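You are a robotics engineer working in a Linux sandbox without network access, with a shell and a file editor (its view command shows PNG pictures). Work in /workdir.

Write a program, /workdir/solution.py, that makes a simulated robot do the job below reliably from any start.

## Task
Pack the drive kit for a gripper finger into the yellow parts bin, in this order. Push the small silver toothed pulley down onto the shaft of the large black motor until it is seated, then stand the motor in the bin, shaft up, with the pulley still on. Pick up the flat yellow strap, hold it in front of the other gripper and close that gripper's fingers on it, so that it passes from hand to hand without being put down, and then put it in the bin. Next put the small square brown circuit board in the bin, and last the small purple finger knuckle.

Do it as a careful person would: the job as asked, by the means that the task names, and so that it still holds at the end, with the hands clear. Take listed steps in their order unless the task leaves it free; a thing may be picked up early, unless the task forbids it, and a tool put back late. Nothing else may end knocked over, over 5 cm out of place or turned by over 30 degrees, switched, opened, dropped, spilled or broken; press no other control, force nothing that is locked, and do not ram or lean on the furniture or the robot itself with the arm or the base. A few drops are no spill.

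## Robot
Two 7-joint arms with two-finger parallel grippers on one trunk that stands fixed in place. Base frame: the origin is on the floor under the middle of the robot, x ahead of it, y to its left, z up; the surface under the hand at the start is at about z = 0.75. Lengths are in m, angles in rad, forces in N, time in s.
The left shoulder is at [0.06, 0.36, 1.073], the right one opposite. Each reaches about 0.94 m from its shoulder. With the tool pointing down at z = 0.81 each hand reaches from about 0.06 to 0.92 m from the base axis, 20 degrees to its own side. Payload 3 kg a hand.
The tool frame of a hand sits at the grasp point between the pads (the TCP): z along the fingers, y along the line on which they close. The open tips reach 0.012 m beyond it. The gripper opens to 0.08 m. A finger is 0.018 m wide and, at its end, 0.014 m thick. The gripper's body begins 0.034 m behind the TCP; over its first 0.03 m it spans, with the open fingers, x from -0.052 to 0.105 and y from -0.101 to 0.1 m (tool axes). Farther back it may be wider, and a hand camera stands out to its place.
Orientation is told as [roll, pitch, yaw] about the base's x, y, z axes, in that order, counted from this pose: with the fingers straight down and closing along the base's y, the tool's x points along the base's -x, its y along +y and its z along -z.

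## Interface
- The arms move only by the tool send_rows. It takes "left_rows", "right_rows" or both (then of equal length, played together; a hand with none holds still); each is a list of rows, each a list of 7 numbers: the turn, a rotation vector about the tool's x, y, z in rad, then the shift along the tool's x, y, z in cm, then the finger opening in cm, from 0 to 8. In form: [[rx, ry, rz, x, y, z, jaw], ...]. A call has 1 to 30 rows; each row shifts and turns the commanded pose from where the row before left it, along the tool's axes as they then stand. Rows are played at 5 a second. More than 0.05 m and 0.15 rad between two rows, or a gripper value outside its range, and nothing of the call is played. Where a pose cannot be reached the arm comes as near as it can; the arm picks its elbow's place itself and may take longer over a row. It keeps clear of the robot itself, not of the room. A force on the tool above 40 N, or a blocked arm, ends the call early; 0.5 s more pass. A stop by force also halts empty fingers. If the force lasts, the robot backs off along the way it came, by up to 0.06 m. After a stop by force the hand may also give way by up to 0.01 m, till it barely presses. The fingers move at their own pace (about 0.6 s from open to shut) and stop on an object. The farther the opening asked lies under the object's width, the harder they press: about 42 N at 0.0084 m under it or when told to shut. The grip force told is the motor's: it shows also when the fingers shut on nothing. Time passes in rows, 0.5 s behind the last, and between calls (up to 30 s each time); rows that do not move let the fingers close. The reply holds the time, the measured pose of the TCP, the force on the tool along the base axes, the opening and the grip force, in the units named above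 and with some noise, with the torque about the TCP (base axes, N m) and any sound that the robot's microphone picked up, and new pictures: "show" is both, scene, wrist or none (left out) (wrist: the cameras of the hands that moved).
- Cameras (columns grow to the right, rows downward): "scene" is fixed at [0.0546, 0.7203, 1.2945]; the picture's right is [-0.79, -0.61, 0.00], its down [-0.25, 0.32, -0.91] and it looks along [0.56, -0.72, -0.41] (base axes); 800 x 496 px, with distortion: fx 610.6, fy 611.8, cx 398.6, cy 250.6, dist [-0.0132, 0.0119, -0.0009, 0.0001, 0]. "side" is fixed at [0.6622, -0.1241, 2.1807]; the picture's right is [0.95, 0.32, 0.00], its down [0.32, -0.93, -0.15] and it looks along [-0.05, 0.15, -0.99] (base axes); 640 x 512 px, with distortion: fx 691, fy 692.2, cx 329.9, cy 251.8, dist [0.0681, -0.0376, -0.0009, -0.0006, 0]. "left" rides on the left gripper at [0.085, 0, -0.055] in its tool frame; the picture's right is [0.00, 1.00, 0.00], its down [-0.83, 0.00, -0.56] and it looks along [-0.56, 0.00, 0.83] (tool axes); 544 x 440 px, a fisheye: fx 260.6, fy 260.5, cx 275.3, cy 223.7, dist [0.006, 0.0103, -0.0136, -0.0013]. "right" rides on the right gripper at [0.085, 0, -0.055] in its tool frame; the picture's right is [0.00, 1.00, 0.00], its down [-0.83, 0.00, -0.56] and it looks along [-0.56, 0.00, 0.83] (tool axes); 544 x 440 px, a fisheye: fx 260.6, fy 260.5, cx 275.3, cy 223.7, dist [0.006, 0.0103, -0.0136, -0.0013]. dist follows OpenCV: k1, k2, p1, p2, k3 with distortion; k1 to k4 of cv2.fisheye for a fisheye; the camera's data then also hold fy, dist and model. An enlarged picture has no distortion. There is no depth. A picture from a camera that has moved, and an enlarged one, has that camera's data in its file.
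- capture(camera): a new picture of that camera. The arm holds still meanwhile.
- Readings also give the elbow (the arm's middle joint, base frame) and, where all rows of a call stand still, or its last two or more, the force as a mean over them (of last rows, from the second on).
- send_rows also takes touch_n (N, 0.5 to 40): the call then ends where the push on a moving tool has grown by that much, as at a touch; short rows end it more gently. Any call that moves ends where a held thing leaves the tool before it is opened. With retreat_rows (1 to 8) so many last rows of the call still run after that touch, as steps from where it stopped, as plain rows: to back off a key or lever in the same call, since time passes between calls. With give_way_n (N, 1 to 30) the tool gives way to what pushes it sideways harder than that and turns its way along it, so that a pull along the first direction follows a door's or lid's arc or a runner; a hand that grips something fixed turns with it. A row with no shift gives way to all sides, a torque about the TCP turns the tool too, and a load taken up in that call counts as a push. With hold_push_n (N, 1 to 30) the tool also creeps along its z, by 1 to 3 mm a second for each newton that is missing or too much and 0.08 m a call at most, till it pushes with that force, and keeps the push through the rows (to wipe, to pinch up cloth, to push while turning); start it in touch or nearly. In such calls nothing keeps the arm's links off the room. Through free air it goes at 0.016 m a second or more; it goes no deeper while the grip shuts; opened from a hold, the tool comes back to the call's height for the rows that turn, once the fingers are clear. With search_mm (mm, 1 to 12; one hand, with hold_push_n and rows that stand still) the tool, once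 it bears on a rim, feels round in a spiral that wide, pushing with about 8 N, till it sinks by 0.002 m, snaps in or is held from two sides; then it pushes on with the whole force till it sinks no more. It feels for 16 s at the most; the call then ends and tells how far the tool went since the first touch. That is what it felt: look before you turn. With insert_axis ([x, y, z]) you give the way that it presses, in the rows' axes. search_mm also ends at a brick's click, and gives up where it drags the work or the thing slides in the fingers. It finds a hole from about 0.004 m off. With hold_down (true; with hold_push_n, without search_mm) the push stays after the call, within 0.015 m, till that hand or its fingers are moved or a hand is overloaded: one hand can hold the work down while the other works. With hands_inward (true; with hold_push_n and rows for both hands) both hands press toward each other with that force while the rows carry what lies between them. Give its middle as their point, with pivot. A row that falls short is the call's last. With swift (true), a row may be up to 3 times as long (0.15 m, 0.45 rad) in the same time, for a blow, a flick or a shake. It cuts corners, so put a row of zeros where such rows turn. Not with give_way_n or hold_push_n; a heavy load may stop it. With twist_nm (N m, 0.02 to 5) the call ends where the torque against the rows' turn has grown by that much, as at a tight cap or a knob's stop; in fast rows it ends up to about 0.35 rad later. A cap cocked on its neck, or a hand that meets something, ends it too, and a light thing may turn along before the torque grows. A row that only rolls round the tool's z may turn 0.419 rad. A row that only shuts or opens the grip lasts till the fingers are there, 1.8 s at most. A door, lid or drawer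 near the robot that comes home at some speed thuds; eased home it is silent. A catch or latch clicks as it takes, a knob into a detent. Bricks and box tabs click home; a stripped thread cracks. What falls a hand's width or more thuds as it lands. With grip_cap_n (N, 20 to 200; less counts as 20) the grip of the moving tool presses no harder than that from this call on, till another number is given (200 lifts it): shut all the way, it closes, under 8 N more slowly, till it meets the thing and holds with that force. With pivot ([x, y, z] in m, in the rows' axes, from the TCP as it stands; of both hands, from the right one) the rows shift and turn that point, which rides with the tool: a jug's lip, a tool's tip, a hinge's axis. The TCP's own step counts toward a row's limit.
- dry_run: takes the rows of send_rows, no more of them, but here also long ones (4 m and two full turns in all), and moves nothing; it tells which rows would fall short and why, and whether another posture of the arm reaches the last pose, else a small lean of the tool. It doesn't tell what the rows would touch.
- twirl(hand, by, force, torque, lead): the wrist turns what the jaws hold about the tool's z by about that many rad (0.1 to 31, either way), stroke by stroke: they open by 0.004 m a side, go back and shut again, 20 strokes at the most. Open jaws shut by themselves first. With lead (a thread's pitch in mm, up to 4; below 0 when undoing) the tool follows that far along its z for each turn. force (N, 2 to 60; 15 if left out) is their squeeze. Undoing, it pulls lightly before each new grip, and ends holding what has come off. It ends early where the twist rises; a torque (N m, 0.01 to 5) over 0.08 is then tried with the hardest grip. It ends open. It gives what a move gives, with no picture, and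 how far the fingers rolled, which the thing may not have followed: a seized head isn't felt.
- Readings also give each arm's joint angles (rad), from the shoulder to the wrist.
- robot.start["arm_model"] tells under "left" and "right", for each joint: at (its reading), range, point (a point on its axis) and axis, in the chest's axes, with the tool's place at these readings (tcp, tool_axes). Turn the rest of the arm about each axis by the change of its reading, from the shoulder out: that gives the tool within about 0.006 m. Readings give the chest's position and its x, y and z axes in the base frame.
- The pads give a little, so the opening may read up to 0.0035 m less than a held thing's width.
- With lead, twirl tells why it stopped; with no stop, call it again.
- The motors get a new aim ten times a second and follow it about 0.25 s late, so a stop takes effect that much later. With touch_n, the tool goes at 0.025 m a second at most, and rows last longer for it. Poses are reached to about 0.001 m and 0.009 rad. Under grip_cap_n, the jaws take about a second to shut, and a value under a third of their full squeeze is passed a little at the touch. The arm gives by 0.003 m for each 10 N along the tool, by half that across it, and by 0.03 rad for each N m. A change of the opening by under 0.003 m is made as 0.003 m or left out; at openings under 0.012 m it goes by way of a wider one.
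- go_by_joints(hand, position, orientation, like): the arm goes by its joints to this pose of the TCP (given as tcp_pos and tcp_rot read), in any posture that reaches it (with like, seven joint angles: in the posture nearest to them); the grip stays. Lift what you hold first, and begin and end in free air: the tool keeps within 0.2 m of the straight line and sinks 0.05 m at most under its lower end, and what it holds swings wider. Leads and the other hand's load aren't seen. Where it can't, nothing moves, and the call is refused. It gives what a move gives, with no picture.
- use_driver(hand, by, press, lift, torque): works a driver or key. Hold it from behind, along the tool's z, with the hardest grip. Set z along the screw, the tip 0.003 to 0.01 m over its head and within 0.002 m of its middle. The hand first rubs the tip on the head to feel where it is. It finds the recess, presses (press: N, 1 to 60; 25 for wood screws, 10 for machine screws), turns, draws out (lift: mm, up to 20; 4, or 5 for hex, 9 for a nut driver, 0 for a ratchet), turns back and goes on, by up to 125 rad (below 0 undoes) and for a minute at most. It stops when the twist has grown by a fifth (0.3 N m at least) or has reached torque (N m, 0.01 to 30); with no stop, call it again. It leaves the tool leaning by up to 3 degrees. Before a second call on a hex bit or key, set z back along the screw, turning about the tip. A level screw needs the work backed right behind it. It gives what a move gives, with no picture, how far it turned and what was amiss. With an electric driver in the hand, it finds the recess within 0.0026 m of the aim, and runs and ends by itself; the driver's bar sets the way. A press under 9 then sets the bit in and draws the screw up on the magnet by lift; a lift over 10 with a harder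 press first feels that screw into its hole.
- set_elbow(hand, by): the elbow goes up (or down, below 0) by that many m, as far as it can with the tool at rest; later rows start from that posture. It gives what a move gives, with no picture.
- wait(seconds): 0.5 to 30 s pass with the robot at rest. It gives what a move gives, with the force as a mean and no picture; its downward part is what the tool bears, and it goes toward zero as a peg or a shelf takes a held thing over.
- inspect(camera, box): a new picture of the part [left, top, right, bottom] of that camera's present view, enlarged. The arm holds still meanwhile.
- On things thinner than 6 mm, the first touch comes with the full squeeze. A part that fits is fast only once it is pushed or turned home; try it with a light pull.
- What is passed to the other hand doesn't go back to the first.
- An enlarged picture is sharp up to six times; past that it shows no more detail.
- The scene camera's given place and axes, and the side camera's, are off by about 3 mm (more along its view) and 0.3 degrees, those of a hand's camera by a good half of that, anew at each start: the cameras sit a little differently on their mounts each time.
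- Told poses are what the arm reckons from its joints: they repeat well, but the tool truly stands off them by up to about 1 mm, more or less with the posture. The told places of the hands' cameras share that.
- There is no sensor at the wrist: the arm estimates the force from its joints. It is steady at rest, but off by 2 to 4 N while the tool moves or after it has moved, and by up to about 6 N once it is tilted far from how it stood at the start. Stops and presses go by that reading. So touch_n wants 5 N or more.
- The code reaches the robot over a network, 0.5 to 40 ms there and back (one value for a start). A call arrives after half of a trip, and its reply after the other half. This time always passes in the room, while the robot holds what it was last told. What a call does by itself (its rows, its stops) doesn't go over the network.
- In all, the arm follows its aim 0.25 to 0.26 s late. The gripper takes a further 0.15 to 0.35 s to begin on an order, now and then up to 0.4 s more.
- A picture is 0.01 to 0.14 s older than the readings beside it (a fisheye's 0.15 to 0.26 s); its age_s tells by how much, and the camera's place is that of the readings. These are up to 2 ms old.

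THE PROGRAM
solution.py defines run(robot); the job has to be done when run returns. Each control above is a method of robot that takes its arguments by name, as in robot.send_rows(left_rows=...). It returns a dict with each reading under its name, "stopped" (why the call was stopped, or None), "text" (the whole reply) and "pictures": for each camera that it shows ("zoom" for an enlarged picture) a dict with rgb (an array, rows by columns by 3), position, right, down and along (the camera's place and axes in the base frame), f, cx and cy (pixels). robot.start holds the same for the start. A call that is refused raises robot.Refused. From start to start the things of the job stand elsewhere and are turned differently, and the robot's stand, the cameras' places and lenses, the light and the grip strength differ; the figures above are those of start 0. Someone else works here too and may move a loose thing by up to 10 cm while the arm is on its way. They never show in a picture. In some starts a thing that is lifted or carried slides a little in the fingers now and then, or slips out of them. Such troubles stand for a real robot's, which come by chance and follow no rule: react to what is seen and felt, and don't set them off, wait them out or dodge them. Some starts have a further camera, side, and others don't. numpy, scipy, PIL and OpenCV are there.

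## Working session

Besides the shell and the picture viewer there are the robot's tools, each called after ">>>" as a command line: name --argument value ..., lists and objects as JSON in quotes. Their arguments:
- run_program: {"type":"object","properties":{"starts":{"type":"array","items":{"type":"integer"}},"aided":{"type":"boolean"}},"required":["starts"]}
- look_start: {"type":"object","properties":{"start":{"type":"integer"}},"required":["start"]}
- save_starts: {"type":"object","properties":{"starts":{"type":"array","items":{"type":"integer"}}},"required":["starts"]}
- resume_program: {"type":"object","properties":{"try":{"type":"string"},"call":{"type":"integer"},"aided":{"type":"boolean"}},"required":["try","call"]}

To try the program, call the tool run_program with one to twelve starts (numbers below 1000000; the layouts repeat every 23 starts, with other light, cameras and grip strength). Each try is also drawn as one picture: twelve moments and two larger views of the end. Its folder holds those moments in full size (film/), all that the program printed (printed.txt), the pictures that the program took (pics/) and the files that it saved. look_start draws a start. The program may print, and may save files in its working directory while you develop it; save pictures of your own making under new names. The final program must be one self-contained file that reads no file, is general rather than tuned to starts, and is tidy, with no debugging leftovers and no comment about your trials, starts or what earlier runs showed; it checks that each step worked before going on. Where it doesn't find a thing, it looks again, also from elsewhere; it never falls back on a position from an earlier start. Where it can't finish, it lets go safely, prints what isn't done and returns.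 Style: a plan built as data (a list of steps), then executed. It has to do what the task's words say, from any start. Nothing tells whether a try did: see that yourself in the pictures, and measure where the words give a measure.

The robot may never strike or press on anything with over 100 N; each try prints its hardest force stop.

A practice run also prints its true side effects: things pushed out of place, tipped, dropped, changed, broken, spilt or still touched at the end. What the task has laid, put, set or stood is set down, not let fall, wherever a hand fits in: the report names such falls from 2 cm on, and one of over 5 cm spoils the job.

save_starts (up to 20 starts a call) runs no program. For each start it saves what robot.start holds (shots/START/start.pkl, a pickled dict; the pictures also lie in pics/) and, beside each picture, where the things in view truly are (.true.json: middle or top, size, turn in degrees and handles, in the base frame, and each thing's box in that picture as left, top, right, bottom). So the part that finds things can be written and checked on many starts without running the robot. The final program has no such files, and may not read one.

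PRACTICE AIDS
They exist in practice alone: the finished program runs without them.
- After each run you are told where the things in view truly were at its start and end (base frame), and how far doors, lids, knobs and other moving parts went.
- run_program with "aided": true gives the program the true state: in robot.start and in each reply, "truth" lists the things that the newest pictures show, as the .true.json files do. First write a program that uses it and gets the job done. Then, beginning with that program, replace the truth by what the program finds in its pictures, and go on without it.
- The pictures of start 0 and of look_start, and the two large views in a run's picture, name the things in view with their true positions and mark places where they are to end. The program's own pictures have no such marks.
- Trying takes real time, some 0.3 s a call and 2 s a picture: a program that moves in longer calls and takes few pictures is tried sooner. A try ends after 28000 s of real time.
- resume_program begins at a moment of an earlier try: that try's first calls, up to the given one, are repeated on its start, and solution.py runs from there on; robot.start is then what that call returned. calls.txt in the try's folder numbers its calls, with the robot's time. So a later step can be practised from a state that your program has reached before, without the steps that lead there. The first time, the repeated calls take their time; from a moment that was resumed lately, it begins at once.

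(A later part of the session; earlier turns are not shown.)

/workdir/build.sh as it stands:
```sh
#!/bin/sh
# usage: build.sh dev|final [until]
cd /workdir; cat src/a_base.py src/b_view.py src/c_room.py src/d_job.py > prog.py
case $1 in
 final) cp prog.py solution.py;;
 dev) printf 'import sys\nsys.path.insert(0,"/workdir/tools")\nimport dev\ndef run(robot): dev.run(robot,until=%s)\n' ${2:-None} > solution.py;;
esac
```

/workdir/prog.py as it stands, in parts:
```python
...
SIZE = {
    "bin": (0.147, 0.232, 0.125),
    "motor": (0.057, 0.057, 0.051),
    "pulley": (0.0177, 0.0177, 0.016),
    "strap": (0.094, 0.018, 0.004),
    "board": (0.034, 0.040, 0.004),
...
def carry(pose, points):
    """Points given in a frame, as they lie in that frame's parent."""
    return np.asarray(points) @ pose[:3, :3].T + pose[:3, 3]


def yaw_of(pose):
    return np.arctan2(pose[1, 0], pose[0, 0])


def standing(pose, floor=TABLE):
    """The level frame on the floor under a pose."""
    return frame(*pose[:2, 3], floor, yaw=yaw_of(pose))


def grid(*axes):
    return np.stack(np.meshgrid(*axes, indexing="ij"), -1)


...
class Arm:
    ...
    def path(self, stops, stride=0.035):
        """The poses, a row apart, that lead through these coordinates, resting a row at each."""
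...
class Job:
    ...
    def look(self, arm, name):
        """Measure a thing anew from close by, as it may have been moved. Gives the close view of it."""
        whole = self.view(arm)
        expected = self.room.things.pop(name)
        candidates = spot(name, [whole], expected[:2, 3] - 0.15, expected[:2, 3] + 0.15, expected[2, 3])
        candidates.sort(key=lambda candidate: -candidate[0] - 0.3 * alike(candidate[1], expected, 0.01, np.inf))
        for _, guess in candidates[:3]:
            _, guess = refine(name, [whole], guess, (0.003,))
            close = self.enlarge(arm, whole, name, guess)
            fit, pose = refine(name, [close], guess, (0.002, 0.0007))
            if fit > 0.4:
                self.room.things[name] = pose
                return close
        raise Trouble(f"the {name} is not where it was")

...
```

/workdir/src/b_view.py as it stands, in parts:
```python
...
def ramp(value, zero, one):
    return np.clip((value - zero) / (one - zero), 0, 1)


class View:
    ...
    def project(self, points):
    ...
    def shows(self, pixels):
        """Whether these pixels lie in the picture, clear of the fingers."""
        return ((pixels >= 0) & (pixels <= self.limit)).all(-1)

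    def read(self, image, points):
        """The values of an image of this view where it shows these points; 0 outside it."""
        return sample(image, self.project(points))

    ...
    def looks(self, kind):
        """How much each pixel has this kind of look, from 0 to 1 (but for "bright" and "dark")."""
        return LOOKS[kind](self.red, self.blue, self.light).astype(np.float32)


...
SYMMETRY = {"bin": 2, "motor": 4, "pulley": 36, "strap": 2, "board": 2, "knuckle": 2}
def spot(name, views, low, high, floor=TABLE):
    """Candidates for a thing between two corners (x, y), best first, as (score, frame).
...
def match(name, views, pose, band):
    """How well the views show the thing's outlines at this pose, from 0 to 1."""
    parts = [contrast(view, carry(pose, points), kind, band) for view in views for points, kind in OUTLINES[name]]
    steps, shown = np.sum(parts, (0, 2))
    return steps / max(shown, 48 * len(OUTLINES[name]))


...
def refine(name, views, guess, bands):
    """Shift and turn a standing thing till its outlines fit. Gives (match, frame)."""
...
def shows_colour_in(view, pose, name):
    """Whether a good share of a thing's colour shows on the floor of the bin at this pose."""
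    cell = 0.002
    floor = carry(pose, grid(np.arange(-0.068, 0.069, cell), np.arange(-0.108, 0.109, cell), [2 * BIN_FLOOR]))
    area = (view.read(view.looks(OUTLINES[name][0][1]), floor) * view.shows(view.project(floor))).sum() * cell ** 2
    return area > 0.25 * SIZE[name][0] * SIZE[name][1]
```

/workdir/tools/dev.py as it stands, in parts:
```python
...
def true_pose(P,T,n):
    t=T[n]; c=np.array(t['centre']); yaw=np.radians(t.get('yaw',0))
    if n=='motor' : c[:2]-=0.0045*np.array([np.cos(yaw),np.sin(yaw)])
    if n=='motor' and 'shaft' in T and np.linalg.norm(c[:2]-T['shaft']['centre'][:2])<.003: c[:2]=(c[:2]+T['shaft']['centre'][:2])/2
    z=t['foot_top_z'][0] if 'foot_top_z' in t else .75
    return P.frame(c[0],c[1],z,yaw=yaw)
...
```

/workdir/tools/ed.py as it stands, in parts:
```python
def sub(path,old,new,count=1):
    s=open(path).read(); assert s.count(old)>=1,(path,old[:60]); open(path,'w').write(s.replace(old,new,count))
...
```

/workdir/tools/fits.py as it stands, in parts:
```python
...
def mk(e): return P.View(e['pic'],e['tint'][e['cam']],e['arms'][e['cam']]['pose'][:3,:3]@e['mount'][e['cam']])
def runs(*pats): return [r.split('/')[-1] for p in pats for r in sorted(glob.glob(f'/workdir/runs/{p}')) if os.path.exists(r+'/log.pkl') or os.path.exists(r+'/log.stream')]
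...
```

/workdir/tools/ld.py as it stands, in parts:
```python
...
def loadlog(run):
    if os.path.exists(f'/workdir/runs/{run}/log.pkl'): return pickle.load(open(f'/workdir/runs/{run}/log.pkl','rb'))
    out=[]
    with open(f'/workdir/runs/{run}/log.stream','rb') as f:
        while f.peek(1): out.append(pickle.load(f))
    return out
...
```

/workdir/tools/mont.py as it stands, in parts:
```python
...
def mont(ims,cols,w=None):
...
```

```bash
cd /workdir && cat tools/dev.py tools/mock.py tools/fits.py tools/ld.py tools/ed.py tools/pick.py; cat v/dev.json; ls v runs | head -120
```

```text
"""Development harness: logs pictures with truth; optionally replaces perception by truth."""
import sys, pickle, time, importlib, traceback
import numpy as np
sys.path.insert(0,'/workdir')
NAMES={'large stepper motor':'motor','parts bin':'bin','yellow motor strap':'strap','brown prototype board':'board','small purple finger knuckle':'knuckle','toothed pulley':'pulley','large stepper motor shaft':'shaft'}
class Spy:
    def __init__(s,robot):
        s.r=robot; s.start=robot.start; s.Refused=robot.Refused; s.truth={}; s.log=[]; s.trace=[]; s.tag=''; s.t=0; s.job=None; s.n=0; s.boom={}; s.drop={}; s.travelling=False; s.watch=False; s.absorb(robot.start); s.fresh=set()
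    def keep(s,e):
        with open('log.stream','ab') as f: pickle.dump(e,f)
    def inject(s,kw):
        '''practice only: drop a carried thing at a random row of its way'''
        for a in s.job.arms:
            rows=kw.get(a.name+'_rows')
            if not(rows and a.load and a.load[0] in s.drop and s.travelling and len(kw)==1): continue
            n=a.load[0]; s.drop[n]-=len(rows)
            if s.drop[n]>0: continue
            k=max(0,len(rows)+s.drop.pop(n)-1); rows=[list(r) for r in rows[:k+4]]
            while len(rows)<k+4: rows.append([0]*7)
            for r in rows[k:]: r[6]=min(8,a.width*100+1)
            s.r.send_rows(**{a.name+'_rows':rows}); s.r.send_rows(**{a.name+'_rows':[[0,0,-0,0,0,-1,rows[-1][6]]]})
            rep=s.r.send_rows(**{a.name+'_rows':[[0]*7]}); rep['stopped']='the held thing left the tool (injected)'
            print('DROP',n,np.round(rep[a.name+'_tcp_pos'],3)); return rep
    def absorb(s,rep):
        s.fresh=set()
        for t in rep.get('truth',[]):
            if 'now' in t and 'shaft' not in t['name'] and abs(s.boom.setdefault(t['name'],t['now'])-t['now'])>.05: s.boom[t['name']]=t['now']; print('BOOM',t['name'],t['now'])
            if t['name'] in NAMES:
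                n=NAMES[t['name']]; old=s.truth.get(n); s.truth[n]=t; s.fresh.add(n)
                held=s.job and (s.job.holder(n) or (n in('pulley','shaft') and s.job.holder('motor')))
                if old and not held and s.job and n in s.job.room.things and np.linalg.norm(np.subtract(old['centre'],t['centre']))>0.004 and np.linalg.norm(s.job.room.things[n][:2,3]-t['centre'][:2])>0.012:
                    print(f'{n} is at',t['centre'],t.get('yaw'),t.get('tilt'),'was',old['centre'])
    def __getattr__(s,name):
        f=getattr(s.r,name)
        def call(**kw):
            rep=(name=='send_rows' and s.inject(kw)) or f(**kw)
            if s.watch and name=='send_rows' and 'right_rows' in kw: s.absorb(s.r.capture(camera='scene'))
            s.n+=1; s.t=rep.get('time_s',s.t)
            if rep.get('stopped') and 'as was asked' not in rep['stopped'] and 'bears again' not in rep['stopped'] or rep.get('heard') not in(None,'snap'): print((rep.get('stopped') or '')[:130],rep.get('heard') or '')
            if 'truth' in rep: s.absorb(rep)
            s.trace.append(dict(n=s.n,t=s.t,call=name,rows=len(kw.get('left_rows') or kw.get('right_rows') or []),rep={k:v for k,v in rep.items() if k not in('pictures','truth')},truth={n:s.truth[n] for n in s.fresh},loads={a.name:a.load for a in s.job.arms}))
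            if rep.get('pictures'):
                k,p=list(rep['pictures'].items())[0]
                j=s.job
                s.keep(dict(tag=s.tag,n=s.n,cam=kw.get('camera'),kind=k,pic=p,truth={n:s.truth[n] for n in s.truth},fresh=set(s.fresh),t=s.t,
                    arms={a.name:dict(pose=a.pose,load=a.load,width=a.width) for a in j.arms},things=dict(j.room.things),tint={a.name:a.tint for a in j.arms},mount={a.name:a.mount for a in j.arms}))
            return rep
        return call
def true_pose(P,T,n):
    t=T[n]; c=np.array(t['centre']); yaw=np.radians(t.get('yaw',0))
    if n=='motor' : c[:2]-=0.0045*np.array([np.cos(yaw),np.sin(yaw)])
    if n=='motor' and 'shaft' in T and np.linalg.norm(c[:2]-T['shaft']['centre'][:2])<.003: c[:2]=(c[:2]+T['shaft']['centre'][:2])/2
    z=t['foot_top_z'][0] if 'foot_top_z' in t else .75
    return P.frame(c[0],c[1],z,yaw=yaw)
def run(robot,until=None):
    import prog as P
    spy=Spy(robot); J=P.Job
    init=J.__init__
    def __init__(self,r): init(self,r); spy.job=self
    J.__init__=__init__
    def err(n,pose):
        if n not in spy.truth: return '?'
        t=true_pose(P,spy.truth,n); d=pose[:3,:3].T@(pose-t)[:3,3]*0+(pose-t)[:3,3]*1000; per=360/P.SYMMETRY[n] if n!='bin' else 360
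        a=(np.degrees(P.yaw_of(pose)-P.yaw_of(t))+per/2)%per-per/2
        return f'{n}[{d[0]:.1f} {d[1]:.1f} {a:.0f}]'
    for m in ('look','look_at_load','survey','seen_in_bin','put_in_bin','thread','let_go','make_reachable'):
        def wrap(f,m=m):
            def g(self,*a,**k):
                old=spy.tag; spy.tag={'look':lambda:'look '+a[1],'seen_in_bin':lambda:'check '+a[0],'put_in_bin':lambda:'look bin','look_at_load':lambda:'load '+a[0].load[0]}.get(m,lambda:m)()
                try:
                    n0=spy.n; t0=spy.t; before=a[0].load if m in('look_at_load','let_go') else None
                    if m=='let_go' and before and before[0] not in('pulley',) and self.room.in_bin(before[0]):
                        print('   release',before[0],a[0].name,'centre',round(P.carry(a[0].pose@before[1],(0,0,P.SIZE[before[0]][2]/2))[2]*1000-754-P.SIZE[before[0]][2]*500))
                    r=f(self,*a,**k)
                    if spy.truth and m=='survey': print('   survey',*[err(n,p) for n,p in self.room.things.items()])
                    if m=='survey' and len(self.room.things)+len(self.put_away-set(self.room.things))+sum(bool(x.load) for x in self.arms)<6: print('survey found only',list(self.room.things))
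                    if spy.truth and m=='look': print('      ',a[0].name,err(a[1],self.room.things[a[1]]))
                    if m=='look_at_load':
                        n,h=a[0].load; mid=(0,0,P.SIZE[n][2]/2); c=P.carry(h,mid)*1000; d=P.grip_depth(a[0].load)*1000
                        e=np.round(c-P.carry(P.inverse(a[0].pose),spy.truth[n]['centre'])*1000,1) if n in spy.truth else ''
                        print('      ' if d>3 and h is not before[1] else 'LOAD',n,a[0].name[0],'unclear'*(h is before[1]),np.round(c,1),f'tilt {np.degrees(np.arctan2(h[0,2],-h[2,2])):.0f} depth {d:.1f} moved',np.round(c-P.carry(before[1],mid)*1000,1),'err',e)
                    if m=='make_reachable': print('SHIFT',a[0],r,round(float(a[3]),1))
                    if m=='thread': print('      ' if r else 'THREAD','thread',r,f'{spy.n-n0} calls {spy.t-t0:.0f}s',np.round((P.inverse(a[1])@a[0].pose)[:3,3]*1000,1))
                    if m=='seen_in_bin' and not r: print('NOT SEEN',a[0])
                    return r
                finally: spy.tag=old
            return g
        setattr(J,m,wrap(getattr(J,m)))
    import os, json
    start=int(os.getcwd().split('start')[-1].split('_')[0]); cfg=json.load(open('/workdir/v/dev.json')); rng=np.random.default_rng(start)
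    spy.watch=start in cfg.get('watch',[])
    if start>=cfg.get('drop_from',1e9): spy.drop={n:int(rng.integers(1,k)) for n,k in cfg['drop'].items()}
    tr=J.travel
    def travel(self,*a,**k):
        old=spy.travelling; spy.travelling=True
        try: return tr(self,*a,**k)
        finally: spy.travelling=old
    J.travel=travel
    dr=J.drag
    def drag(self,arm,touch):
        p=self.room.things[touch.name]; dr(self,arm,touch); print('DRAG',touch.name,np.round(p[:2,3],3),'->',np.round(self.room.things[touch.name][:2,3],3),'pitch',round(np.degrees(touch.style[3])),spy.truth.get(touch.name,{}).get('centre'))
    J.drag=drag
    if str(start) in cfg.get('pre',{}):
        import pre; P.PLAN.insert(cfg['pre'][str(start)][0],('pre','pre',())); J.pre=lambda self:getattr(pre,cfg['pre'][str(start)][1])(P,self,spy,*cfg['pre'][str(start)][2:])
    if until: del P.PLAN[until:]
    import builtins; full=open('full.txt','w',buffering=1)
    def pr(*a,**k):
        t=' '.join(map(str,a)); full.write(f'[{spy.t:.0f}s #{spy.n}] {t}\n')
        if not t.startswith(('done','   ')): builtins.print(f'#{spy.n}',t.strip())
    P.print=pr; globals()['print']=pr
    t0=time.time(); c0=time.process_time()
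    try: P.run(spy)
    except Exception: traceback.print_exc(file=sys.stdout)
    finally:
        pickle.dump(spy.trace,open('trace.pkl','wb')); print(f'sim {spy.t:.0f}s real {time.time()-t0:.0f}s cpu {time.process_time()-c0:.0f}s {__import__("resource").getrusage(0).ru_maxrss//1024}MB')
"""Kinematic mock: runs the plan on every layout with true places and a shifted real obstacle map."""
import sys; sys.path.insert(0,'/workdir/tools')
from ld import *
from summ import truth
import warnings; warnings.simplefilter('ignore')
import os, io, contextlib, traceback
from scipy import ndimage
Rot=P.Rotation
if not os.path.exists('/workdir/v/gap.npy'):
    V,T=survey('010_start107')
    class R: start=pickle.load(open('/workdir/shots/0/start.pkl','rb'))
    j=P.Job(R); j.find_all(V); j.room.map_obstacles(V); np.save('/workdir/v/gap.npy',j.room.gap)
GAP=np.load('/workdir/v/gap.npy')
for f in('bin_stays','shows_pulley_on','shows_strap_at','shows_colour_in'): setattr(P,f,lambda *a:True)
P.refine=lambda n,v,g,b:(1,g)
NEAR=.39
class Mock:
    class Refused(Exception): pass
    def __init__(s,st):
        s.start=st; s.a={n:P.Arm(n,st) for n in('left','right')}; s.t=0; s.job=None; s.minc=1; s.calls=0; s.w={'left':.08,'right':.08}
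    def reply(s,**k):
        r=dict(stopped=None,text='',time_s=s.t,**k)
        for n,a in s.a.items():
            r[n+'_tcp_pos']=a.pose[:3,3]; r[n+'_tcp_rot']=Rot.from_matrix((a.pose@P.FINGERS_DOWN)[:3,:3]).as_euler('xyz'); r[n+'_joint angles']=a.joints; r[n+'_grip_width']=s.w[n]; r[n+'_force']=[0,0,0]
        return r
    def send_rows(s,left_rows=None,right_rows=None,**kw):
        s.calls+=1; out={}
        for n,rows in(('left',left_rows),('right',right_rows)):
            if not rows: continue
            a=s.a[n]; assert len(rows)<=30
            for r in rows:
                assert np.linalg.norm(r[:3])<=.15 and np.linalg.norm(r[3:6])<=5 and 0<=r[6]<=8,r
                S=np.eye(4); S[:3,:3]=Rot.from_rotvec(r[:3]).as_matrix(); S[:3,3]=np.array(r[3:6])/100
                a.pose=a.pose@S; q,ok=a.solve(a.joints[None],a.pose[None],4); a.joints=q[0]
                if not ok[0]: print('  !! unreachable',n,np.round(a.pose[:3,3],3),np.round(a.joints,2))
                s.t+=.2
            if kw.get('hold_push_n')==30: out['heard']='snap'
            s.w[n]=r[6]/100 if r[6] else (s.w[n] if s.job.arms[n=='right'].load else s.expect-.001)
        s.t+=.5
        return s.reply(**out)
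    def go_by_joints(s,hand,position,orientation,like):
        a=s.a[hand]; a.joints=np.array(like); a.pose=a.forward(a.joints[None])[2][0]; print('  reset',hand); return s.reply()
def trial(layout,seed=None,verbose=False):
    T=truth(layout); T={dev.NAMES[k]:v for k,v in T.items() if k in dev.NAMES}|{'head':T['camera head']}
    shift=np.array(T['head']['centre'][:2])-(.793,-.314)
    things={n:dev.true_pose(P,T,n) for n in P.SIZE if n in T}; things['pulley']=P.frame(.630+shift[0],-.150+shift[1],.75)
    m=Mock(pickle.load(open(f'/workdir/shots/{layout}/start.pkl','rb')))
    gap=ndimage.shift(GAP,(shift[0]/.008,shift[1]/.008,0),order=1,mode='nearest')
    note=''
    if seed is not None:
        rng=np.random.default_rng(seed); room=P.Room(); room.gap=gap; room.things=things
        for _ in range(100):
            n=rng.choice(['motor','pulley','strap','board','knuckle']); a=rng.uniform(0,6.3); d=rng.uniform(.04,.1)
            new=P.frame(d*np.cos(a),d*np.sin(a))@things[n]@P.frame(yaw=rng.uniform(-.5,.5))
            if room.distance(P.carry(new,P.SURFACE[n]),(n,)).min()>.03 and np.abs(P.carry(P.inverse(things['bin']),new[:3,3])[:2]/(.075,.117)).max()>1 and new[0,3]>.42+shift[0]+.0: things[n]=new; note=f'moved {n} to {np.round(new[:2,3],3)}'; break
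    class J(P.Job):
        def __init__(s,r): super().__init__(r); m.job=s
        def survey(s):
            x,y,z,*_=P.SURVEY[-1]
            s.play({a:a.path([a.coordinates(P.tool(x,a.side*y,z))]) for a in s.arms}); s.room.gap=gap; s.room.near_edge=NEAR+shift[0]; s.surveys+=1; s.room.things.update({n:p for n,p in things.items() if n not in s.put_away and not s.holder(n) and n not in s.room.things})
        def look(s,*a): pass
        def look_at_load(s,*a): pass
        def view(s,*a): pass
        def enlarge(s,*a): pass
        def let_go(s,arm,o):
            if arm.load and s.room.in_bin(arm.load[0]):
                name=arm.load[0]; fall=P.carry(arm.pose@arm.load[1],P.SURFACE[name])[:,2].mean()-.754-P.SURFACE[name][:,2].mean()
                L=P.inverse(s.room.things['bin'])@s.room.things[name]; print(f'  {name[:2]} {arm.name[0]} ({L[0,3]*1000:.0f},{L[1,3]*1000:.0f}) f{fall*1000:.0f}',end=';')
            super().let_go(arm,o)
        def shut_on(s,arm,grip):
            m.expect=grip.width
            if grip.name!='strap' or grip.style[1]==0:
                c=s.room.clearance([arm.pose],P.hand_points(grip.opening),(grip.name,))[0]
                if c<.008 or grip.style[3] or not grip.firm: print(f'  [{grip.name} clear {c*1000:.0f} pitch {np.degrees(grip.style[3]):.0f}{" weak"*(not grip.firm)}]',end='')
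            return super().shut_on(arm,grip)
        def make_reachable(s,name,*a):
            r=super().make_reachable(name,*a); print('  RELAY' if r else '  stay',name,round(float(a[2])+P.DETOUR,1),np.round(s.room.things[name][:2,3],2) if r else '',end=''); return r
    old=P.Job; P.Job=J; buf=io.StringIO(); t0=time.time()
    try:
        with contextlib.redirect_stdout(buf):
            try: P.run(m)
            except Exception: traceback.print_exc(file=sys.stdout)
    finally: P.Job=old
    txt=' '.join(l.split('done:')[0].split('push None')[0] if not l.startswith('NOT') else 'NOT DONE' for l in buf.getvalue().splitlines())
    print(layout,note,f'{m.t:.0f}s cpu {time.time()-t0:.0f}s',' '.join(txt.split())[:420],flush=True)
if __name__=='__main__':
    seed=int(sys.argv[1])
    for l in map(int,sys.argv[2:]): trial(l,None if seed<0 else seed*100+l)
import sys; sys.path.insert(0,'/workdir/tools')
from ld import *
np.set_printoptions(suppress=True,precision=2,linewidth=170)
def mk(e): return P.View(e['pic'],e['tint'][e['cam']],e['arms'][e['cam']]['pose'][:3,:3]@e['mount'][e['cam']])
def runs(*pats): return [r.split('/')[-1] for p in pats for r in sorted(glob.glob(f'/workdir/runs/{p}')) if os.path.exists(r+'/log.pkl') or os.path.exists(r+'/log.stream')]
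def cases(name,*pats):
    out=[]
    for r in runs(*pats):
        last=None
        for e in loadlog(r):
            if e['tag']=='look '+name and e['kind']=='zoom' and name in e['truth'] and 'mount' in e:
                t=e['truth'][name]; key=tuple(t['centre'])+tuple(np.round(e['pic']['position'],2))
                if key!=last: out.append((r,e))
                last=key
    return out
if __name__=='__main__':
  pickle.dump({n:cases(n,'020*','022*','023*') for n in('board','knuckle','pulley')},open('/workdir/v/cases.pkl','wb'))
import sys; sys.path.insert(0,'/workdir'); sys.path.insert(0,'/workdir/tools')
import prog as P, numpy as np, pickle, time, cv2, dev, glob
from mont import mont
import os
def loadlog(run):
    if os.path.exists(f'/workdir/runs/{run}/log.pkl'): return pickle.load(open(f'/workdir/runs/{run}/log.pkl','rb'))
    out=[]
    with open(f'/workdir/runs/{run}/log.stream','rb') as f:
        while f.peek(1): out.append(pickle.load(f))
    return out
def survey(run):
    log=loadlog(run)
    if isinstance(log[0],tuple):
        T={}
        for t,r in log:
            for x in r.get('truth',[]):
                if x['name'] in dev.NAMES: T[dev.NAMES[x['name']]]=x
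        return [P.View(list(r['pictures'].values())[0]) for t,r in log if t=='survey'],T
    E=[e for e in log if e['kind']!='zoom'][:16]
    T=dict(E[-1]['truth'])
    for e in log:
        if 'pulley' in e['truth'] and 'pulley' not in T: T['pulley']=e['truth']['pulley']
    return [P.View(e['pic']) for e in E],T
def sub(path,old,new,count=1):
    s=open(path).read(); assert s.count(old)>=1,(path,old[:60]); open(path,'w').write(s.replace(old,new,count))
def between(path,start,end,new):
    s=open(path).read(); i=s.index(start); j=s.index(end,i); open(path,'w').write(s[:i]+new+s[j:])
A,B,C,D=['/workdir/src/'+n for n in('a_base.py','b_view.py','c_room.py','d_job.py')]
"""pick.py OUT COLS WIDTH run:n[,n..] ... : pictures at or after these calls"""
import sys; sys.path.insert(0,'/workdir/tools')
from ld import *
out,cols,w=sys.argv[1:4]; ims=[]
for a in sys.argv[4:]:
    r,ns=a.split(':'); log=loadlog(r)
    for n in ns.split(','):
        z=n.endswith('z'); n=int(n.rstrip('z'))
        e=[e for e in log if e['n']>=n and (e['kind']=='zoom')==z][0]
        im=np.ascontiguousarray(e['pic']['rgb'][...,::-1]); s=440/im.shape[0]; im=cv2.resize(im,None,fx=s,fy=s,interpolation=cv2.INTER_AREA)
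        im=im[:,(im.shape[1]-440)//2:][:,:440].copy()
        cv2.putText(im,f"{r[9:]} #{e['n']} {e['tag']} {e['cam'][0]}",(3,20),0,0.7,(0,0,255),2); ims.append(im)
cv2.imwrite(out,mont(ims,int(cols),int(w)))
{"watch":[306],"drop_from":400,"drop":{"pulley":20,"motor":26,"strap":70,"board":28,"knuckle":28},"pre":{}}
runs:
003_start4
004_start4
005_start4
006_start4
007_start4
008_start100
008_start101
008_start102
008_start103
008_start104
008_start105
009_start106
009_start107
010_start107
011_start107
012_start50
012_start51
013_start46
013_start49
013_start52
013_start54
013_start55
013_start61
013_start63
013_start68
014_start68
015_start68
016_start68
017_start68
018_start52
019_start18
019_start49
019_start5
019_start52
019_start68
019_start8
020_start110
020_start111
020_start112
020_start113
020_start18
020_start5
021_start200
021_start201
021_start202
021_start203
021_start204
021_start205
021_start206
021_start207
021_start208
021_start209
022_start302
022_start303
022_start304
022_start305
022_start306
022_start307
022_start308
022_start309
022_start310
022_start311
022_start312
022_start313
023_start306
023_start400
023_start401
023_start402
023_start403
023_start404
023_start405
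023_start406
023_start407

v:
a.png
b.png
cases.pkl
dev.json
gap.npy
good_021.py
m1.txt
m101.png
m103.png
m105.png
m2.txt
o1.txt
o2.txt
src_021
src_ctx5a
```

```bash
cd /workdir && grep -H "slipped\|left the tool" runs/02[0-2]*/printed.txt runs/023_start306/printed.txt runs/01[39]*/printed.txt | cut -c1-190; free -m
```

```text
runs/020_start112/printed.txt:#52 stopped in row 4 (left hand): the held thing left the tool; the commanded pose is now the measured one
runs/020_start112/printed.txt:#53 slide the pulley onto the motor's shaft: the pulley slipped out of the left hand
runs/020_start112/printed.txt:#179 stopped in row 7 (left hand): the held thing left the tool; the commanded pose is now the measured one thud
runs/020_start112/printed.txt:#180 put the circuit board in the bin: the board slipped out of the left hand
runs/021_start204/printed.txt:slide the pulley onto the motor's shaft: the pulley slipped out of the left hand
runs/021_start205/printed.txt:put the circuit board in the bin: the board slipped out of the left hand
runs/021_start208/printed.txt:stand the motor in the bin: the motor slipped out of the left hand
runs/022_start303/printed.txt:#230 stopped in row 10 (left hand): the held thing left the tool; the commanded pose is now the measured one thud
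runs/022_start303/printed.txt:#231 put the circuit board in the bin: the board slipped out of the left hand
runs/022_start304/printed.txt:#56 stopped in row 6 (left hand): the held thing left the tool; the commanded pose is now the measured one thud
runs/022_start304/printed.txt:#57 slide the pulley onto the motor's shaft: the pulley slipped out of the left hand
runs/022_start305/printed.txt:#94 stopped in row 4 (left hand): the held thing left the tool; the commanded pose is now the measured one
runs/022_start305/printed.txt:#95 stand the motor in the bin: the motor slipped out of the left hand
runs/022_start305/printed.txt:#179 stopped in row 14 (right hand): the held thing left the tool; the commanded pose is now the measured one
runs/022_start305/printed.txt:#180 put the circuit board in the bin: the board slipped out of the right hand
runs/022_start307/printed.txt:#101 stopped in row 7 (right hand): the held thing left the tool; the commanded pose is now the measured one thud
runs/022_start307/printed.txt:#102 stand the motor in the bin: the motor slipped out of the right hand
runs/022_start308/printed.txt:#57 stopped in row 9 (right hand): the held thing left the tool; the commanded pose is now the measured one thud, thud
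runs/022_start308/printed.txt:#58 slide the pulley onto the motor's shaft: the pulley slipped out of the right hand
runs/023_start306/printed.txt:#52 stopped in row 4 (right hand): the held thing left the tool; the commanded pose is now the measured one
runs/023_start306/printed.txt:#53 slide the pulley onto the motor's shaft: the pulley slipped out of the right hand
runs/013_start46/printed.txt:#52 stopped in row 6 (right hand): the held thing left the tool; the commanded pose is now the measured one
runs/013_start46/printed.txt:#52 seat the pulley on the motor's shaft: the pulley slipped out of the right hand
runs/013_start52/printed.txt:#161 stopped in row 6 (right hand): the held thing left the tool; the commanded pose is now the measured one
runs/013_start52/printed.txt:#162 put the circuit board in the bin: the board slipped out of the right hand
runs/013_start68/printed.txt:#83 stopped in row 5 (left hand): the held thing left the tool; the commanded pose is now the measured one
runs/013_start68/printed.txt:#83 stand the motor in the bin: the motor slipped out of the left hand
runs/013_start68/printed.txt:#223 stopped in row 25 (left hand): the held thing left the tool; the commanded pose is now the measured one
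runs/013_start68/printed.txt:#224 put the circuit board in the bin: the board slipped out of the left hand
runs/019_start52/printed.txt:#87 stopped in row 12 (left hand): the held thing left the tool; the commanded pose is now the measured one thud
runs/019_start52/printed.txt:#88 stand the motor in the bin: the motor slipped out of the left hand
runs/019_start68/printed.txt:#223 stopped in row 23 (left hand): the held thing left the tool; the commanded pose is now the measured one thud
runs/019_start68/printed.txt:#224 put the circuit board in the bin: the board slipped out of the left hand
               total        used        free      shared  buff/cache   available
Mem:            3984         351        2648          13        1219        3632
Swap:              0           0           0
```

```bash
cd /workdir && ./build.sh dev && python tools/pick.py v/a.png 4 1600 023_start306:100,100z,149,149z 023_start400:150,150z 023_start405:150,150z; tail -30 runs/023_start306/full.txt | cut -c1-200
```

```text
[44s #41]    survey bin[0.2 0.6 0] motor[-0.9 0.5 -1] ? strap[-0.5 -0.3 0] board[1.3 -0.0 1]
[44s #41] survey found only ['bin', 'motor', 'pulley', 'strap', 'board']
[44s #41] done: survey the bench
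[63s #46]        right pulley[-0.3 -0.3 -2]
[78s #52] stopped in row 4 (right hand): the held thing left the tool; the commanded pose is now the measured one 
[80s #53] slide the pulley onto the motor's shaft: the pulley slipped out of the right hand
[128s #95]    survey bin[0.3 0.1 -0] motor[-1.2 0.9 -1] strap[-0.5 0.1 0] board[0.6 -0.0 0] pulley[-3.9 0.1 2] knuckle[0.7 -0.8 3]
[147s #102] slide the pulley onto the motor's shaft: the pulley is not where it was
[195s #144]    survey bin[0.4 0.5 -0] motor[-0.9 0.5 -1] strap[-0.3 -0.4 0] board[1.3 0.0 1] pulley[-4.3 0.0 -1]
[195s #144] survey found only ['bin', 'motor', 'strap', 'board', 'pulley']
[214s #151] slide the pulley onto the motor's shaft: the pulley is not where it was
[261s #193]    survey bin[0.1 -0.3 0] motor[-1.3 0.8 -1] strap[-0.6 0.1 -0] board[0.6 0.2 -0] pulley[-4.5 0.4 4] knuckle[0.9 -0.8 2]
[281s #200] slide the pulley onto the motor's shaft: the pulley is not where it was
[328s #242]    survey bin[0.2 0.6 -0] motor[-1.0 0.5 -2] strap[-0.2 -0.5 0] board[1.2 -0.1 1] pulley[-4.9 0.6 3]
[328s #242] survey found only ['bin', 'motor', 'strap', 'board', 'pulley']
[347s #249] slide the pulley onto the motor's shaft: the pulley is not where it was
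[394s #291]    survey bin[0.1 0.4 -0] motor[-1.2 0.8 -1] strap[-0.5 -0.1 -0] board[0.5 0.1 1] pulley[-3.8 -0.5 1] knuckle[0.5 -1.1 1]
[413s #298] slide the pulley onto the motor's shaft: the pulley is not where it was
[460s #340]    survey bin[0.2 0.5 -0] motor[-1.0 0.4 -2] strap[-0.4 -0.4 0] board[1.3 -0.3 0] pulley[-5.0 -0.2 4]
[460s #340] survey found only ['bin', 'motor', 'strap', 'board', 'pulley']
[478s #347] slide the pulley onto the motor's shaft: the pulley is not where it was
[527s #390]    survey bin[0.4 -0.3 0] motor[-1.2 0.8 -1] strap[-0.5 0.1 0] board[0.5 0.0 1] pulley[-3.3 -0.9 2] knuckle[0.6 -1.5 0]
[548s #397] slide the pulley onto the motor's shaft: the pulley is not where it was
[596s #439]    survey bin[0.4 0.5 -0] motor[-0.8 0.4 -3] strap[-0.1 -0.6 0] board[1.2 -0.0 1] pulley[-4.8 0.4 4]
[596s #439] survey found only ['bin', 'motor', 'strap', 'board', 'pulley']
[596s #439] NOT done: slide the pulley onto the motor's shaft; press the pulley home; stand the motor in the bin; pass the strap from hand to hand; put the strap in the bin; put the circuit board in t
[611s #441] sim 611s real 798s cpu 112s 374MB
```

View /workdir/v/a.png

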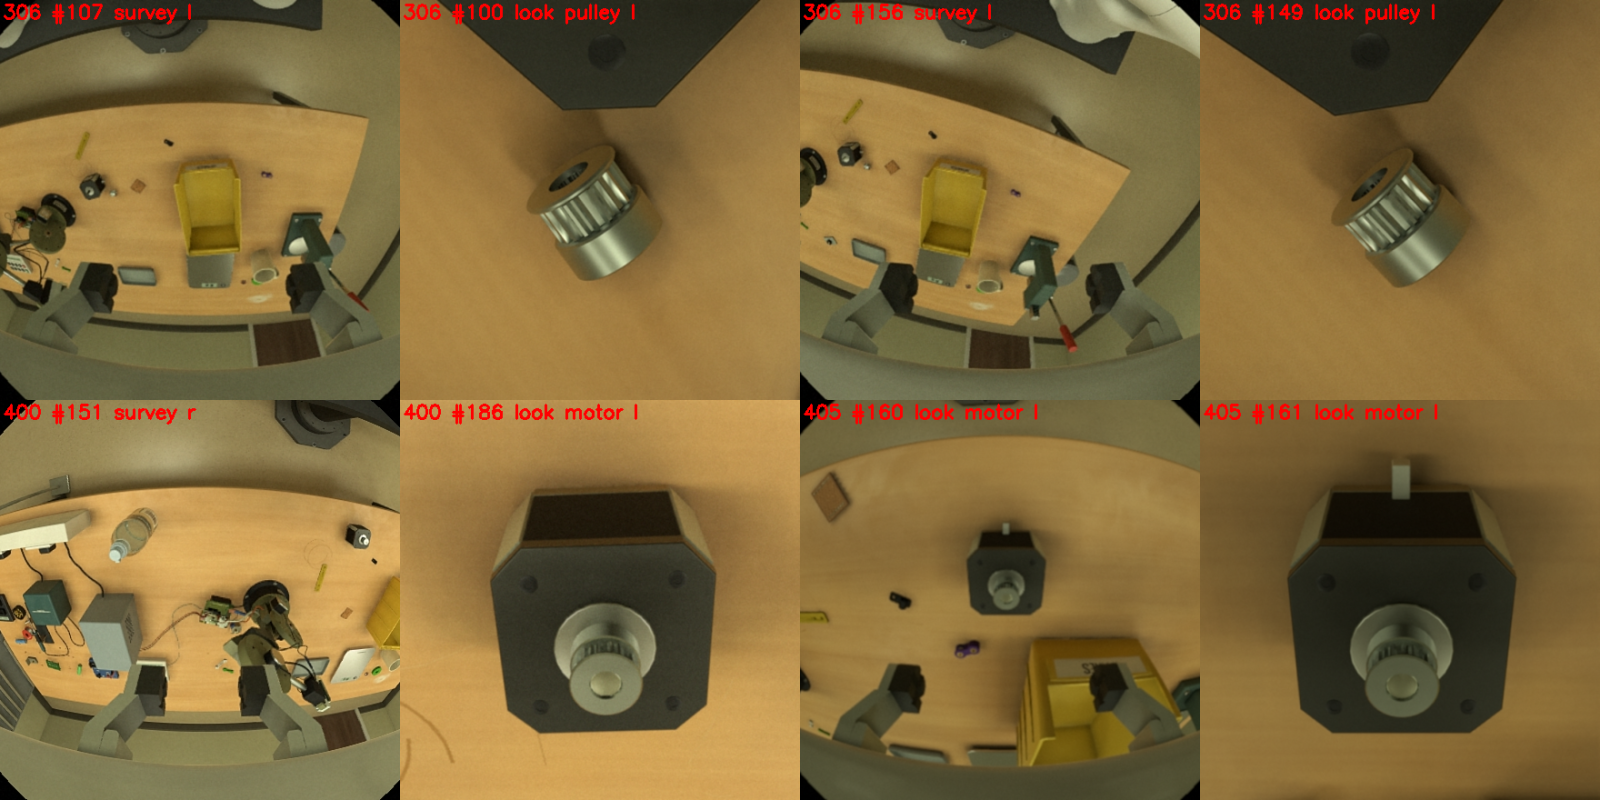

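```bash
cd /workdir && cat > /tmp/a.py <<'E'
import sys; sys.path.insert(0,'/workdir/tools')
from fits import *
L=loadlog('023_start306')
for e in L:
    if e['kind']=='zoom' and e['n'] in (46,100,149): print(e['n'],e['truth']['pulley'])
e=[e for e in L if e['n']==100][0]; v=mk(e)
ims=[np.ascontiguousarray(e['pic']['rgb'][...,::-1])]+[cv2.cvtColor((np.clip(x,0,1)*255).astype(np.uint8),cv2.COLOR_GRAY2BGR) for x in (v.looks('silver'),v.looks('grey'),v.looks('shaded bench'),v.red*2+.5,v.blue+.5)]
cv2.imwrite('/workdir/v/a.png',mont(ims,3,1500))
E
python /tmp/a.py
```

```text
46 {'name': 'toothed pulley', 'centre': [0.63, -0.05, 0.758], 'size': [0.018, 0.017, 0.016], 'yaw': 90.0, 'tilt': 0, 'foot_top_z': [0.75, 0.766]}
100 {'name': 'toothed pulley', 'centre': [0.634, -0.069, 0.759], 'size': [0.018, 0.017, 0.016], 'yaw': 2.0, 'tilt': 90, 'foot_top_z': [0.747, 0.77]}
149 {'name': 'toothed pulley', 'centre': [0.634, -0.069, 0.759], 'size': [0.018, 0.017, 0.016], 'yaw': 2.0, 'tilt': 90, 'foot_top_z': [0.747, 0.77]}
```

View /workdir/v/a.png

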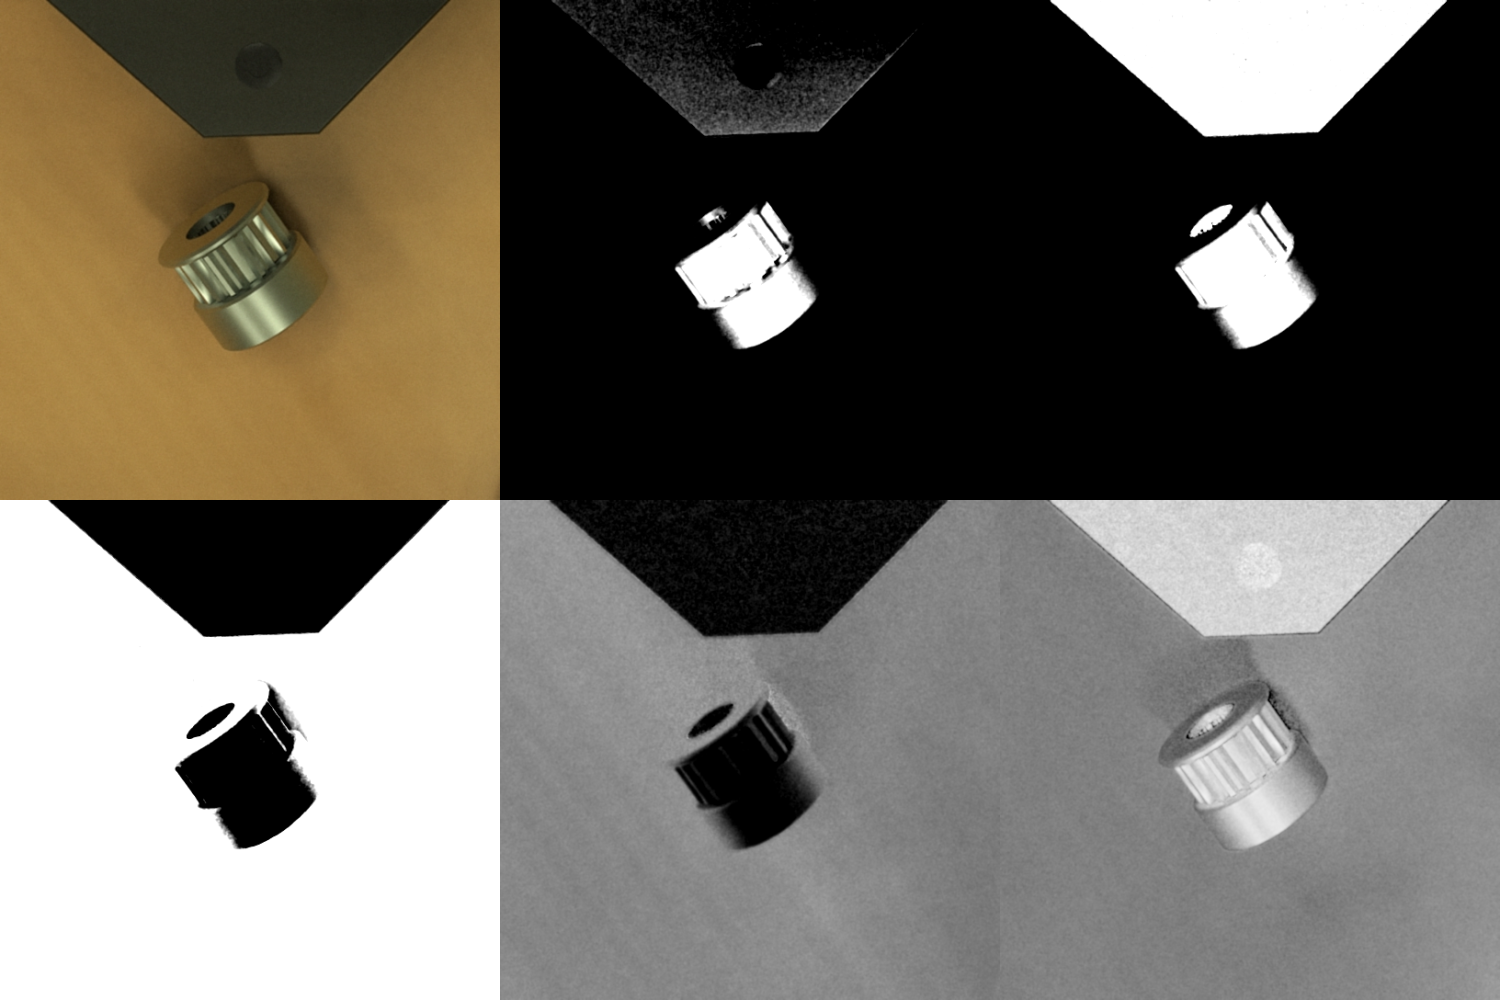

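```bash
cd /workdir && grep -H "could not be seen\|NOT SEEN" runs/02[0-3]*/printed.txt | cut -c1-140; cat > /tmp/a.py <<'E'
import sys; sys.path.insert(0,'/workdir/tools')
from fits import *
out=[]
for r in runs('021*','022*','023*'):
    for e in loadlog(r):
        if e['tag'].startswith('check') and e['kind']!='zoom': out.append((r,e))
pickle.dump(out,open('/workdir/v/checks.pkl','wb'))
def area(v,pose,f):
    cell=.002
    floor=P.carry(pose,P.grid(np.arange(-0.068,0.069,cell),np.arange(-0.108,0.109,cell),[.008]))
    return (v.read(f(v.red,v.blue,v.light).astype(np.float32),floor)*v.shows(v.project(floor))).sum()*cell**2
for r,e in out:
    v=mk(e); b=e['things']['bin']
    print(r[4:],e['tag'],*['%.2f'%(area(v,b,f)/(.034*.04)) for f in (P.LOOKS['brown'],lambda r,b,l:P.ramp(r,.07,.13)*P.ramp(b,.25,.1))],'| %.2f'%(area(v,b,P.LOOKS['purple'])/(.032*.014)),end=' ;; ' if 'knuckle' not in e['tag'] else '\n')
E
python /tmp/a.py | sed 's/check //g; s/;; start[0-9]*/;/g'
```

```text
runs/023_start401/printed.txt:#142 NOT SEEN motor
runs/023_start405/printed.txt:#454 NOT SEEN board
runs/023_start405/printed.txt:#496 the board has left the bench, but could not be seen in its place
runs/023_start407/printed.txt:#303 NOT SEEN strap
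runs/023_start407/printed.txt:#345 the strap has left the bench, but could not be seen in its place
start302 motor 0.00 0.00 | 0.00 ; strap 0.00 0.00 | 0.00 ; board 0.90 0.66 | 0.00 ; knuckle 0.76 0.51 | 0.96
start303 motor 0.00 0.16 | 0.00 ; strap 0.00 0.00 | 0.00 ; motor 0.00 0.00 | 0.00 ; strap 0.00 0.00 | 0.00 ; board 0.96 0.75 | 0.00 ; knuckle 0.39 0.17 | 1.03
start305 motor 0.00 0.02 | 0.00 ; strap 0.00 0.02 | 0.00 ; board 0.89 0.61 | 0.00 ; knuckle 0.91 0.60 | 0.85
start306 motor 0.00 0.01 | 0.00 ; strap 0.00 0.00 | 0.00 ; board 0.63 0.92 | 0.00 ; knuckle 0.39 0.55 | 0.88
start307 motor 0.00 0.00 | 0.00 ; strap 0.00 0.00 | 0.00 ; board 0.82 0.63 | 0.00 ; knuckle 0.41 0.19 | 0.93
start309 motor 0.00 0.04 | 0.01 ; strap 0.00 0.00 | 0.01 ; board 0.93 0.92 | 0.01 ; knuckle 0.52 0.44 | 1.01
start310 motor 0.00 0.00 | 0.00 ; strap 0.00 0.00 | 0.00 ; board 0.86 0.92 | 0.00 ; knuckle 0.50 0.46 | 0.91
start311 motor 0.00 0.06 | 0.00 ; strap 0.00 0.17 | 0.00 ; board 0.87 0.79 | 0.00 ; knuckle 0.41 0.31 | 0.89
start312 motor 0.00 0.00 | 0.00 ; strap 0.00 0.00 | 0.00 ; board 0.87 0.58 | 0.00 ; knuckle 0.55 0.24 | 0.92
start313 motor 0.00 0.00 | 0.00 ; strap 0.00 0.00 | 0.00 ; board 0.68 0.98 | 0.00 ; knuckle 0.57 0.71 | 0.87
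start400 motor 0.00 0.00 | 0.00 ; strap 0.00 0.00 | 0.00 ; board 0.74 0.88 | 0.00 ; motor 0.00 0.02 | 0.00 ; strap 0.00 0.00 | 0.00 ; board 0.88 0.80 | 0.00 ; knuckle 0.58 0.47 | 0.91
start402 motor 0.00 0.01 | 0.00 ; strap 0.00 0.00 | 0.00 ; motor 0.00 0.07 | 0.00 ; strap 0.05 0.43 | 0.03 ; board 0.95 1.08 | 0.02 ; knuckle 0.48 0.64 | 0.97
start405 motor 0.00 0.00 | 0.00 ; strap 0.00 0.00 | 0.00 ; board 0.22 0.83 | 0.00 ; motor 0.00 0.05 | 0.00 ; strap 0.00 0.00 | 0.01 ; board 0.84 0.61 | 0.00 ; knuckle 0.31 0.10 | 0.99
start407 motor 0.01 0.00 | 0.00 ; strap 0.00 0.00 | 0.00 ; board 0.84 0.80 | 0.00 ; knuckle 0.47 0.43 | 0.89
```

```bash
cd /workdir && cat > /tmp/e.py <<'E'
import sys; sys.path.insert(0,'/workdir/tools')
from ed import *
sub(B,'return area > 0.25 * SIZE','return area > 0.13 * SIZE')
sub(D,'''            fit, pose = refine(name, [close], guess, (0.002, 0.0007))
            if fit > 0.4:
''','''            _, pose = refine(name, [close], guess, (0.003, 0.0015, 0.0007))
            if match(name, [close], pose, 0.002) > 0.44:
''')
E
python /tmp/e.py; ./build.sh dev; cat > /tmp/a.py <<'E'
import sys; sys.path.insert(0,'/workdir/tools')
from fits import *
import collections
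res=collections.defaultdict(list)
for r in runs('020*','022*','023*'):
    L=loadlog(r); seen=set()
    for i,e in enumerate(L):
        if not(e['tag'].startswith('look ') and e['kind']=='zoom' and 'mount' in e and L[i-1]['kind']!='zoom'): continue
        n=e['tag'][5:]
        if n not in e['truth']: continue
        t=e['truth'][n]; key=(n,tuple(t['centre']))
        if key in seen: continue
        seen.add(key)
        T=dev.true_pose(P,e['truth'],n); T[2,3]=.75; w=mk(L[i-1]); v=mk(e)
        c=P.spot(n,[w],T[:2,3]-.03,T[:2,3]+.03)
        if not c or not v.shows(v.project(T[:3,3])): print('no cand',r,e['n'],n); continue
        g=P.refine(n,[w],c[0][1],(.003,))[1]
        f,p=P.refine(n,[v],g,(.003,.0015,.0007)); per=360/P.SYMMETRY[n]
        res[n].append((P.match(n,[v],p,.002),f,np.linalg.norm((p-T)[:2,3])*1000,abs((np.degrees(P.yaw_of(p)-P.yaw_of(T))+per/2)%per-per/2),t['tilt'],r[4:]+':'+str(e['n'])))
        if len(res[n])%4==0:
          for m in P.OUTLINES:
            if m not in(n,'bin'):
                f,p=P.refine(m,[v],P.standing(T),(.003,.0015,.0007)); res[m+' on '+n].append((P.match(m,[v],p,.002),))
for n,R in sorted(res.items()):
    if ' on ' in n: print(n,'max %.2f'%max(R)[0],end='; ')
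print()
for n,R in sorted(res.items()):
    if ' on ' not in n:
        print(n,len(R),'err max %.1f, 90%% %.1f; yaw max %.1f'%(max(x[2] for x in R),np.percentile([x[2] for x in R],90),max(x[3] for x in R)))
        for x in sorted(R)[:5]+sorted(R,key=lambda x:-x[2])[:2]: print('   %.2f %.2f e%.1f y%.0f t%d %s'%x)
E
time python /tmp/a.py
```

```text
board on knuckle max 0.04; board on motor max 0.09; board on pulley max 0.03; board on strap max 0.07; knuckle on board max 0.01; knuckle on motor max 0.01; knuckle on pulley max 0.01; knuckle on strap max 0.00; motor on board max 0.26; motor on knuckle max 0.12; motor on pulley max 0.09; motor on strap max 0.07; pulley on board max 0.39; pulley on knuckle max 0.21; pulley on motor max 0.31; pulley on strap max 0.05; strap on board max 0.01; strap on knuckle max 0.07; strap on motor max 0.03; strap on pulley max 0.02; 
board 52 err max 32.6, 90% 3.5; yaw max 72.0
   0.13 0.08 e4.4 y39 t0 start303:217
   0.16 0.11 e8.2 y40 t0 start310:153
   0.17 0.11 e6.1 y51 t0 start402:288
   0.45 0.34 e5.2 y1 t0 start307:176
   0.63 0.45 e2.9 y0 t0 start312:157
   0.89 0.80 e32.6 y72 t17 start400:471
   0.16 0.11 e8.2 y40 t0 start310:153
knuckle 25 err max 3.6, 90% 1.7; yaw max 0.7
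   0.57 0.33 e3.6 y1 t90 start400:559
   0.60 0.36 e2.4 y1 t90 start405:560
   0.81 0.60 e1.4 y0 t0 start405:501
   0.83 0.62 e1.3 y0 t0 start112:235
   0.84 0.62 e0.4 y0 t0 start5:223
   0.57 0.33 e3.6 y1 t90 start400:559
   0.60 0.36 e2.4 y1 t90 start405:560
motor 56 err max 3.5, 90% 2.2; yaw max 0.9
   0.67 0.56 e0.7 y0 t0 start18:72
   0.70 0.59 e2.9 y0 t0 start302:87
   0.72 0.62 e0.9 y0 t0 start313:72
   0.76 0.69 e1.5 y1 t0 start303:59
   0.77 0.65 e0.8 y1 t0 start407:204
   0.87 0.76 e3.5 y0 t0 start400:72
   0.91 0.85 e3.3 y0 t0 start400:60
pulley 32 err max 3.0, 90% 2.1; yaw max 4.9
   0.38 0.22 e2.2 y0 t90 start306:100
   0.85 0.81 e1.6 y0 t0 start304:78
   0.85 0.80 e1.6 y3 t0 start312:46
   0.85 0.83 e2.8 y1 t0 start405:105
   0.85 0.83 e1.1 y4 t0 start113:46
   0.89 0.88 e3.0 y3 t0 start400:47
   0.85 0.83 e2.8 y1 t0 start405:105
strap 39 err max 11.8, 90% 2.6; yaw max 0.8
   0.61 0.34 e11.1 y0 t0 start113:105
   0.63 0.36 e11.8 y1 t0 start400:210
   0.67 0.45 e11.7 y0 t0 start310:111
   0.82 0.51 e0.8 y0 t172 start405:324
   0.83 0.50 e0.7 y0 t0 start406:242
   0.63 0.36 e11.8 y1 t0 start400:210
   0.67 0.45 e11.7 y0 t0 start310:111
real	0m27.428s
user	0m25.931s
sys	0m0.987s
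```

```bash
cd /workdir && sed -i 's/c=P.spot(n,\[w\],T\[:2,3\]-.03,T\[:2,3\]+.03)/c=sorted(P.spot(n,[w],T[:2,3]-.15,T[:2,3]+.15),key=lambda c:np.linalg.norm((c[1]-T)[:2,3]))/' /tmp/a.py && python /tmp/a.py | tail -33 | grep -v "^   0.[789]. 0... e[0-3]"
```

```text
knuckle 25 err max 3.6, 90% 1.7; yaw max 0.7
   0.57 0.33 e3.6 y1 t90 start400:559
   0.60 0.36 e2.4 y1 t90 start405:560
   0.57 0.33 e3.6 y1 t90 start400:559
   0.60 0.36 e2.4 y1 t90 start405:560
motor 56 err max 22.3, 90% 2.3; yaw max 39.8
   0.18 0.11 e22.3 y40 t0 start303:59
   0.67 0.56 e0.7 y0 t0 start18:72
   0.18 0.11 e22.3 y40 t0 start303:59
pulley 32 err max 3.0, 90% 2.1; yaw max 4.9
   0.38 0.22 e2.2 y0 t90 start306:100
strap 39 err max 3.1, 90% 2.4; yaw max 0.8
```

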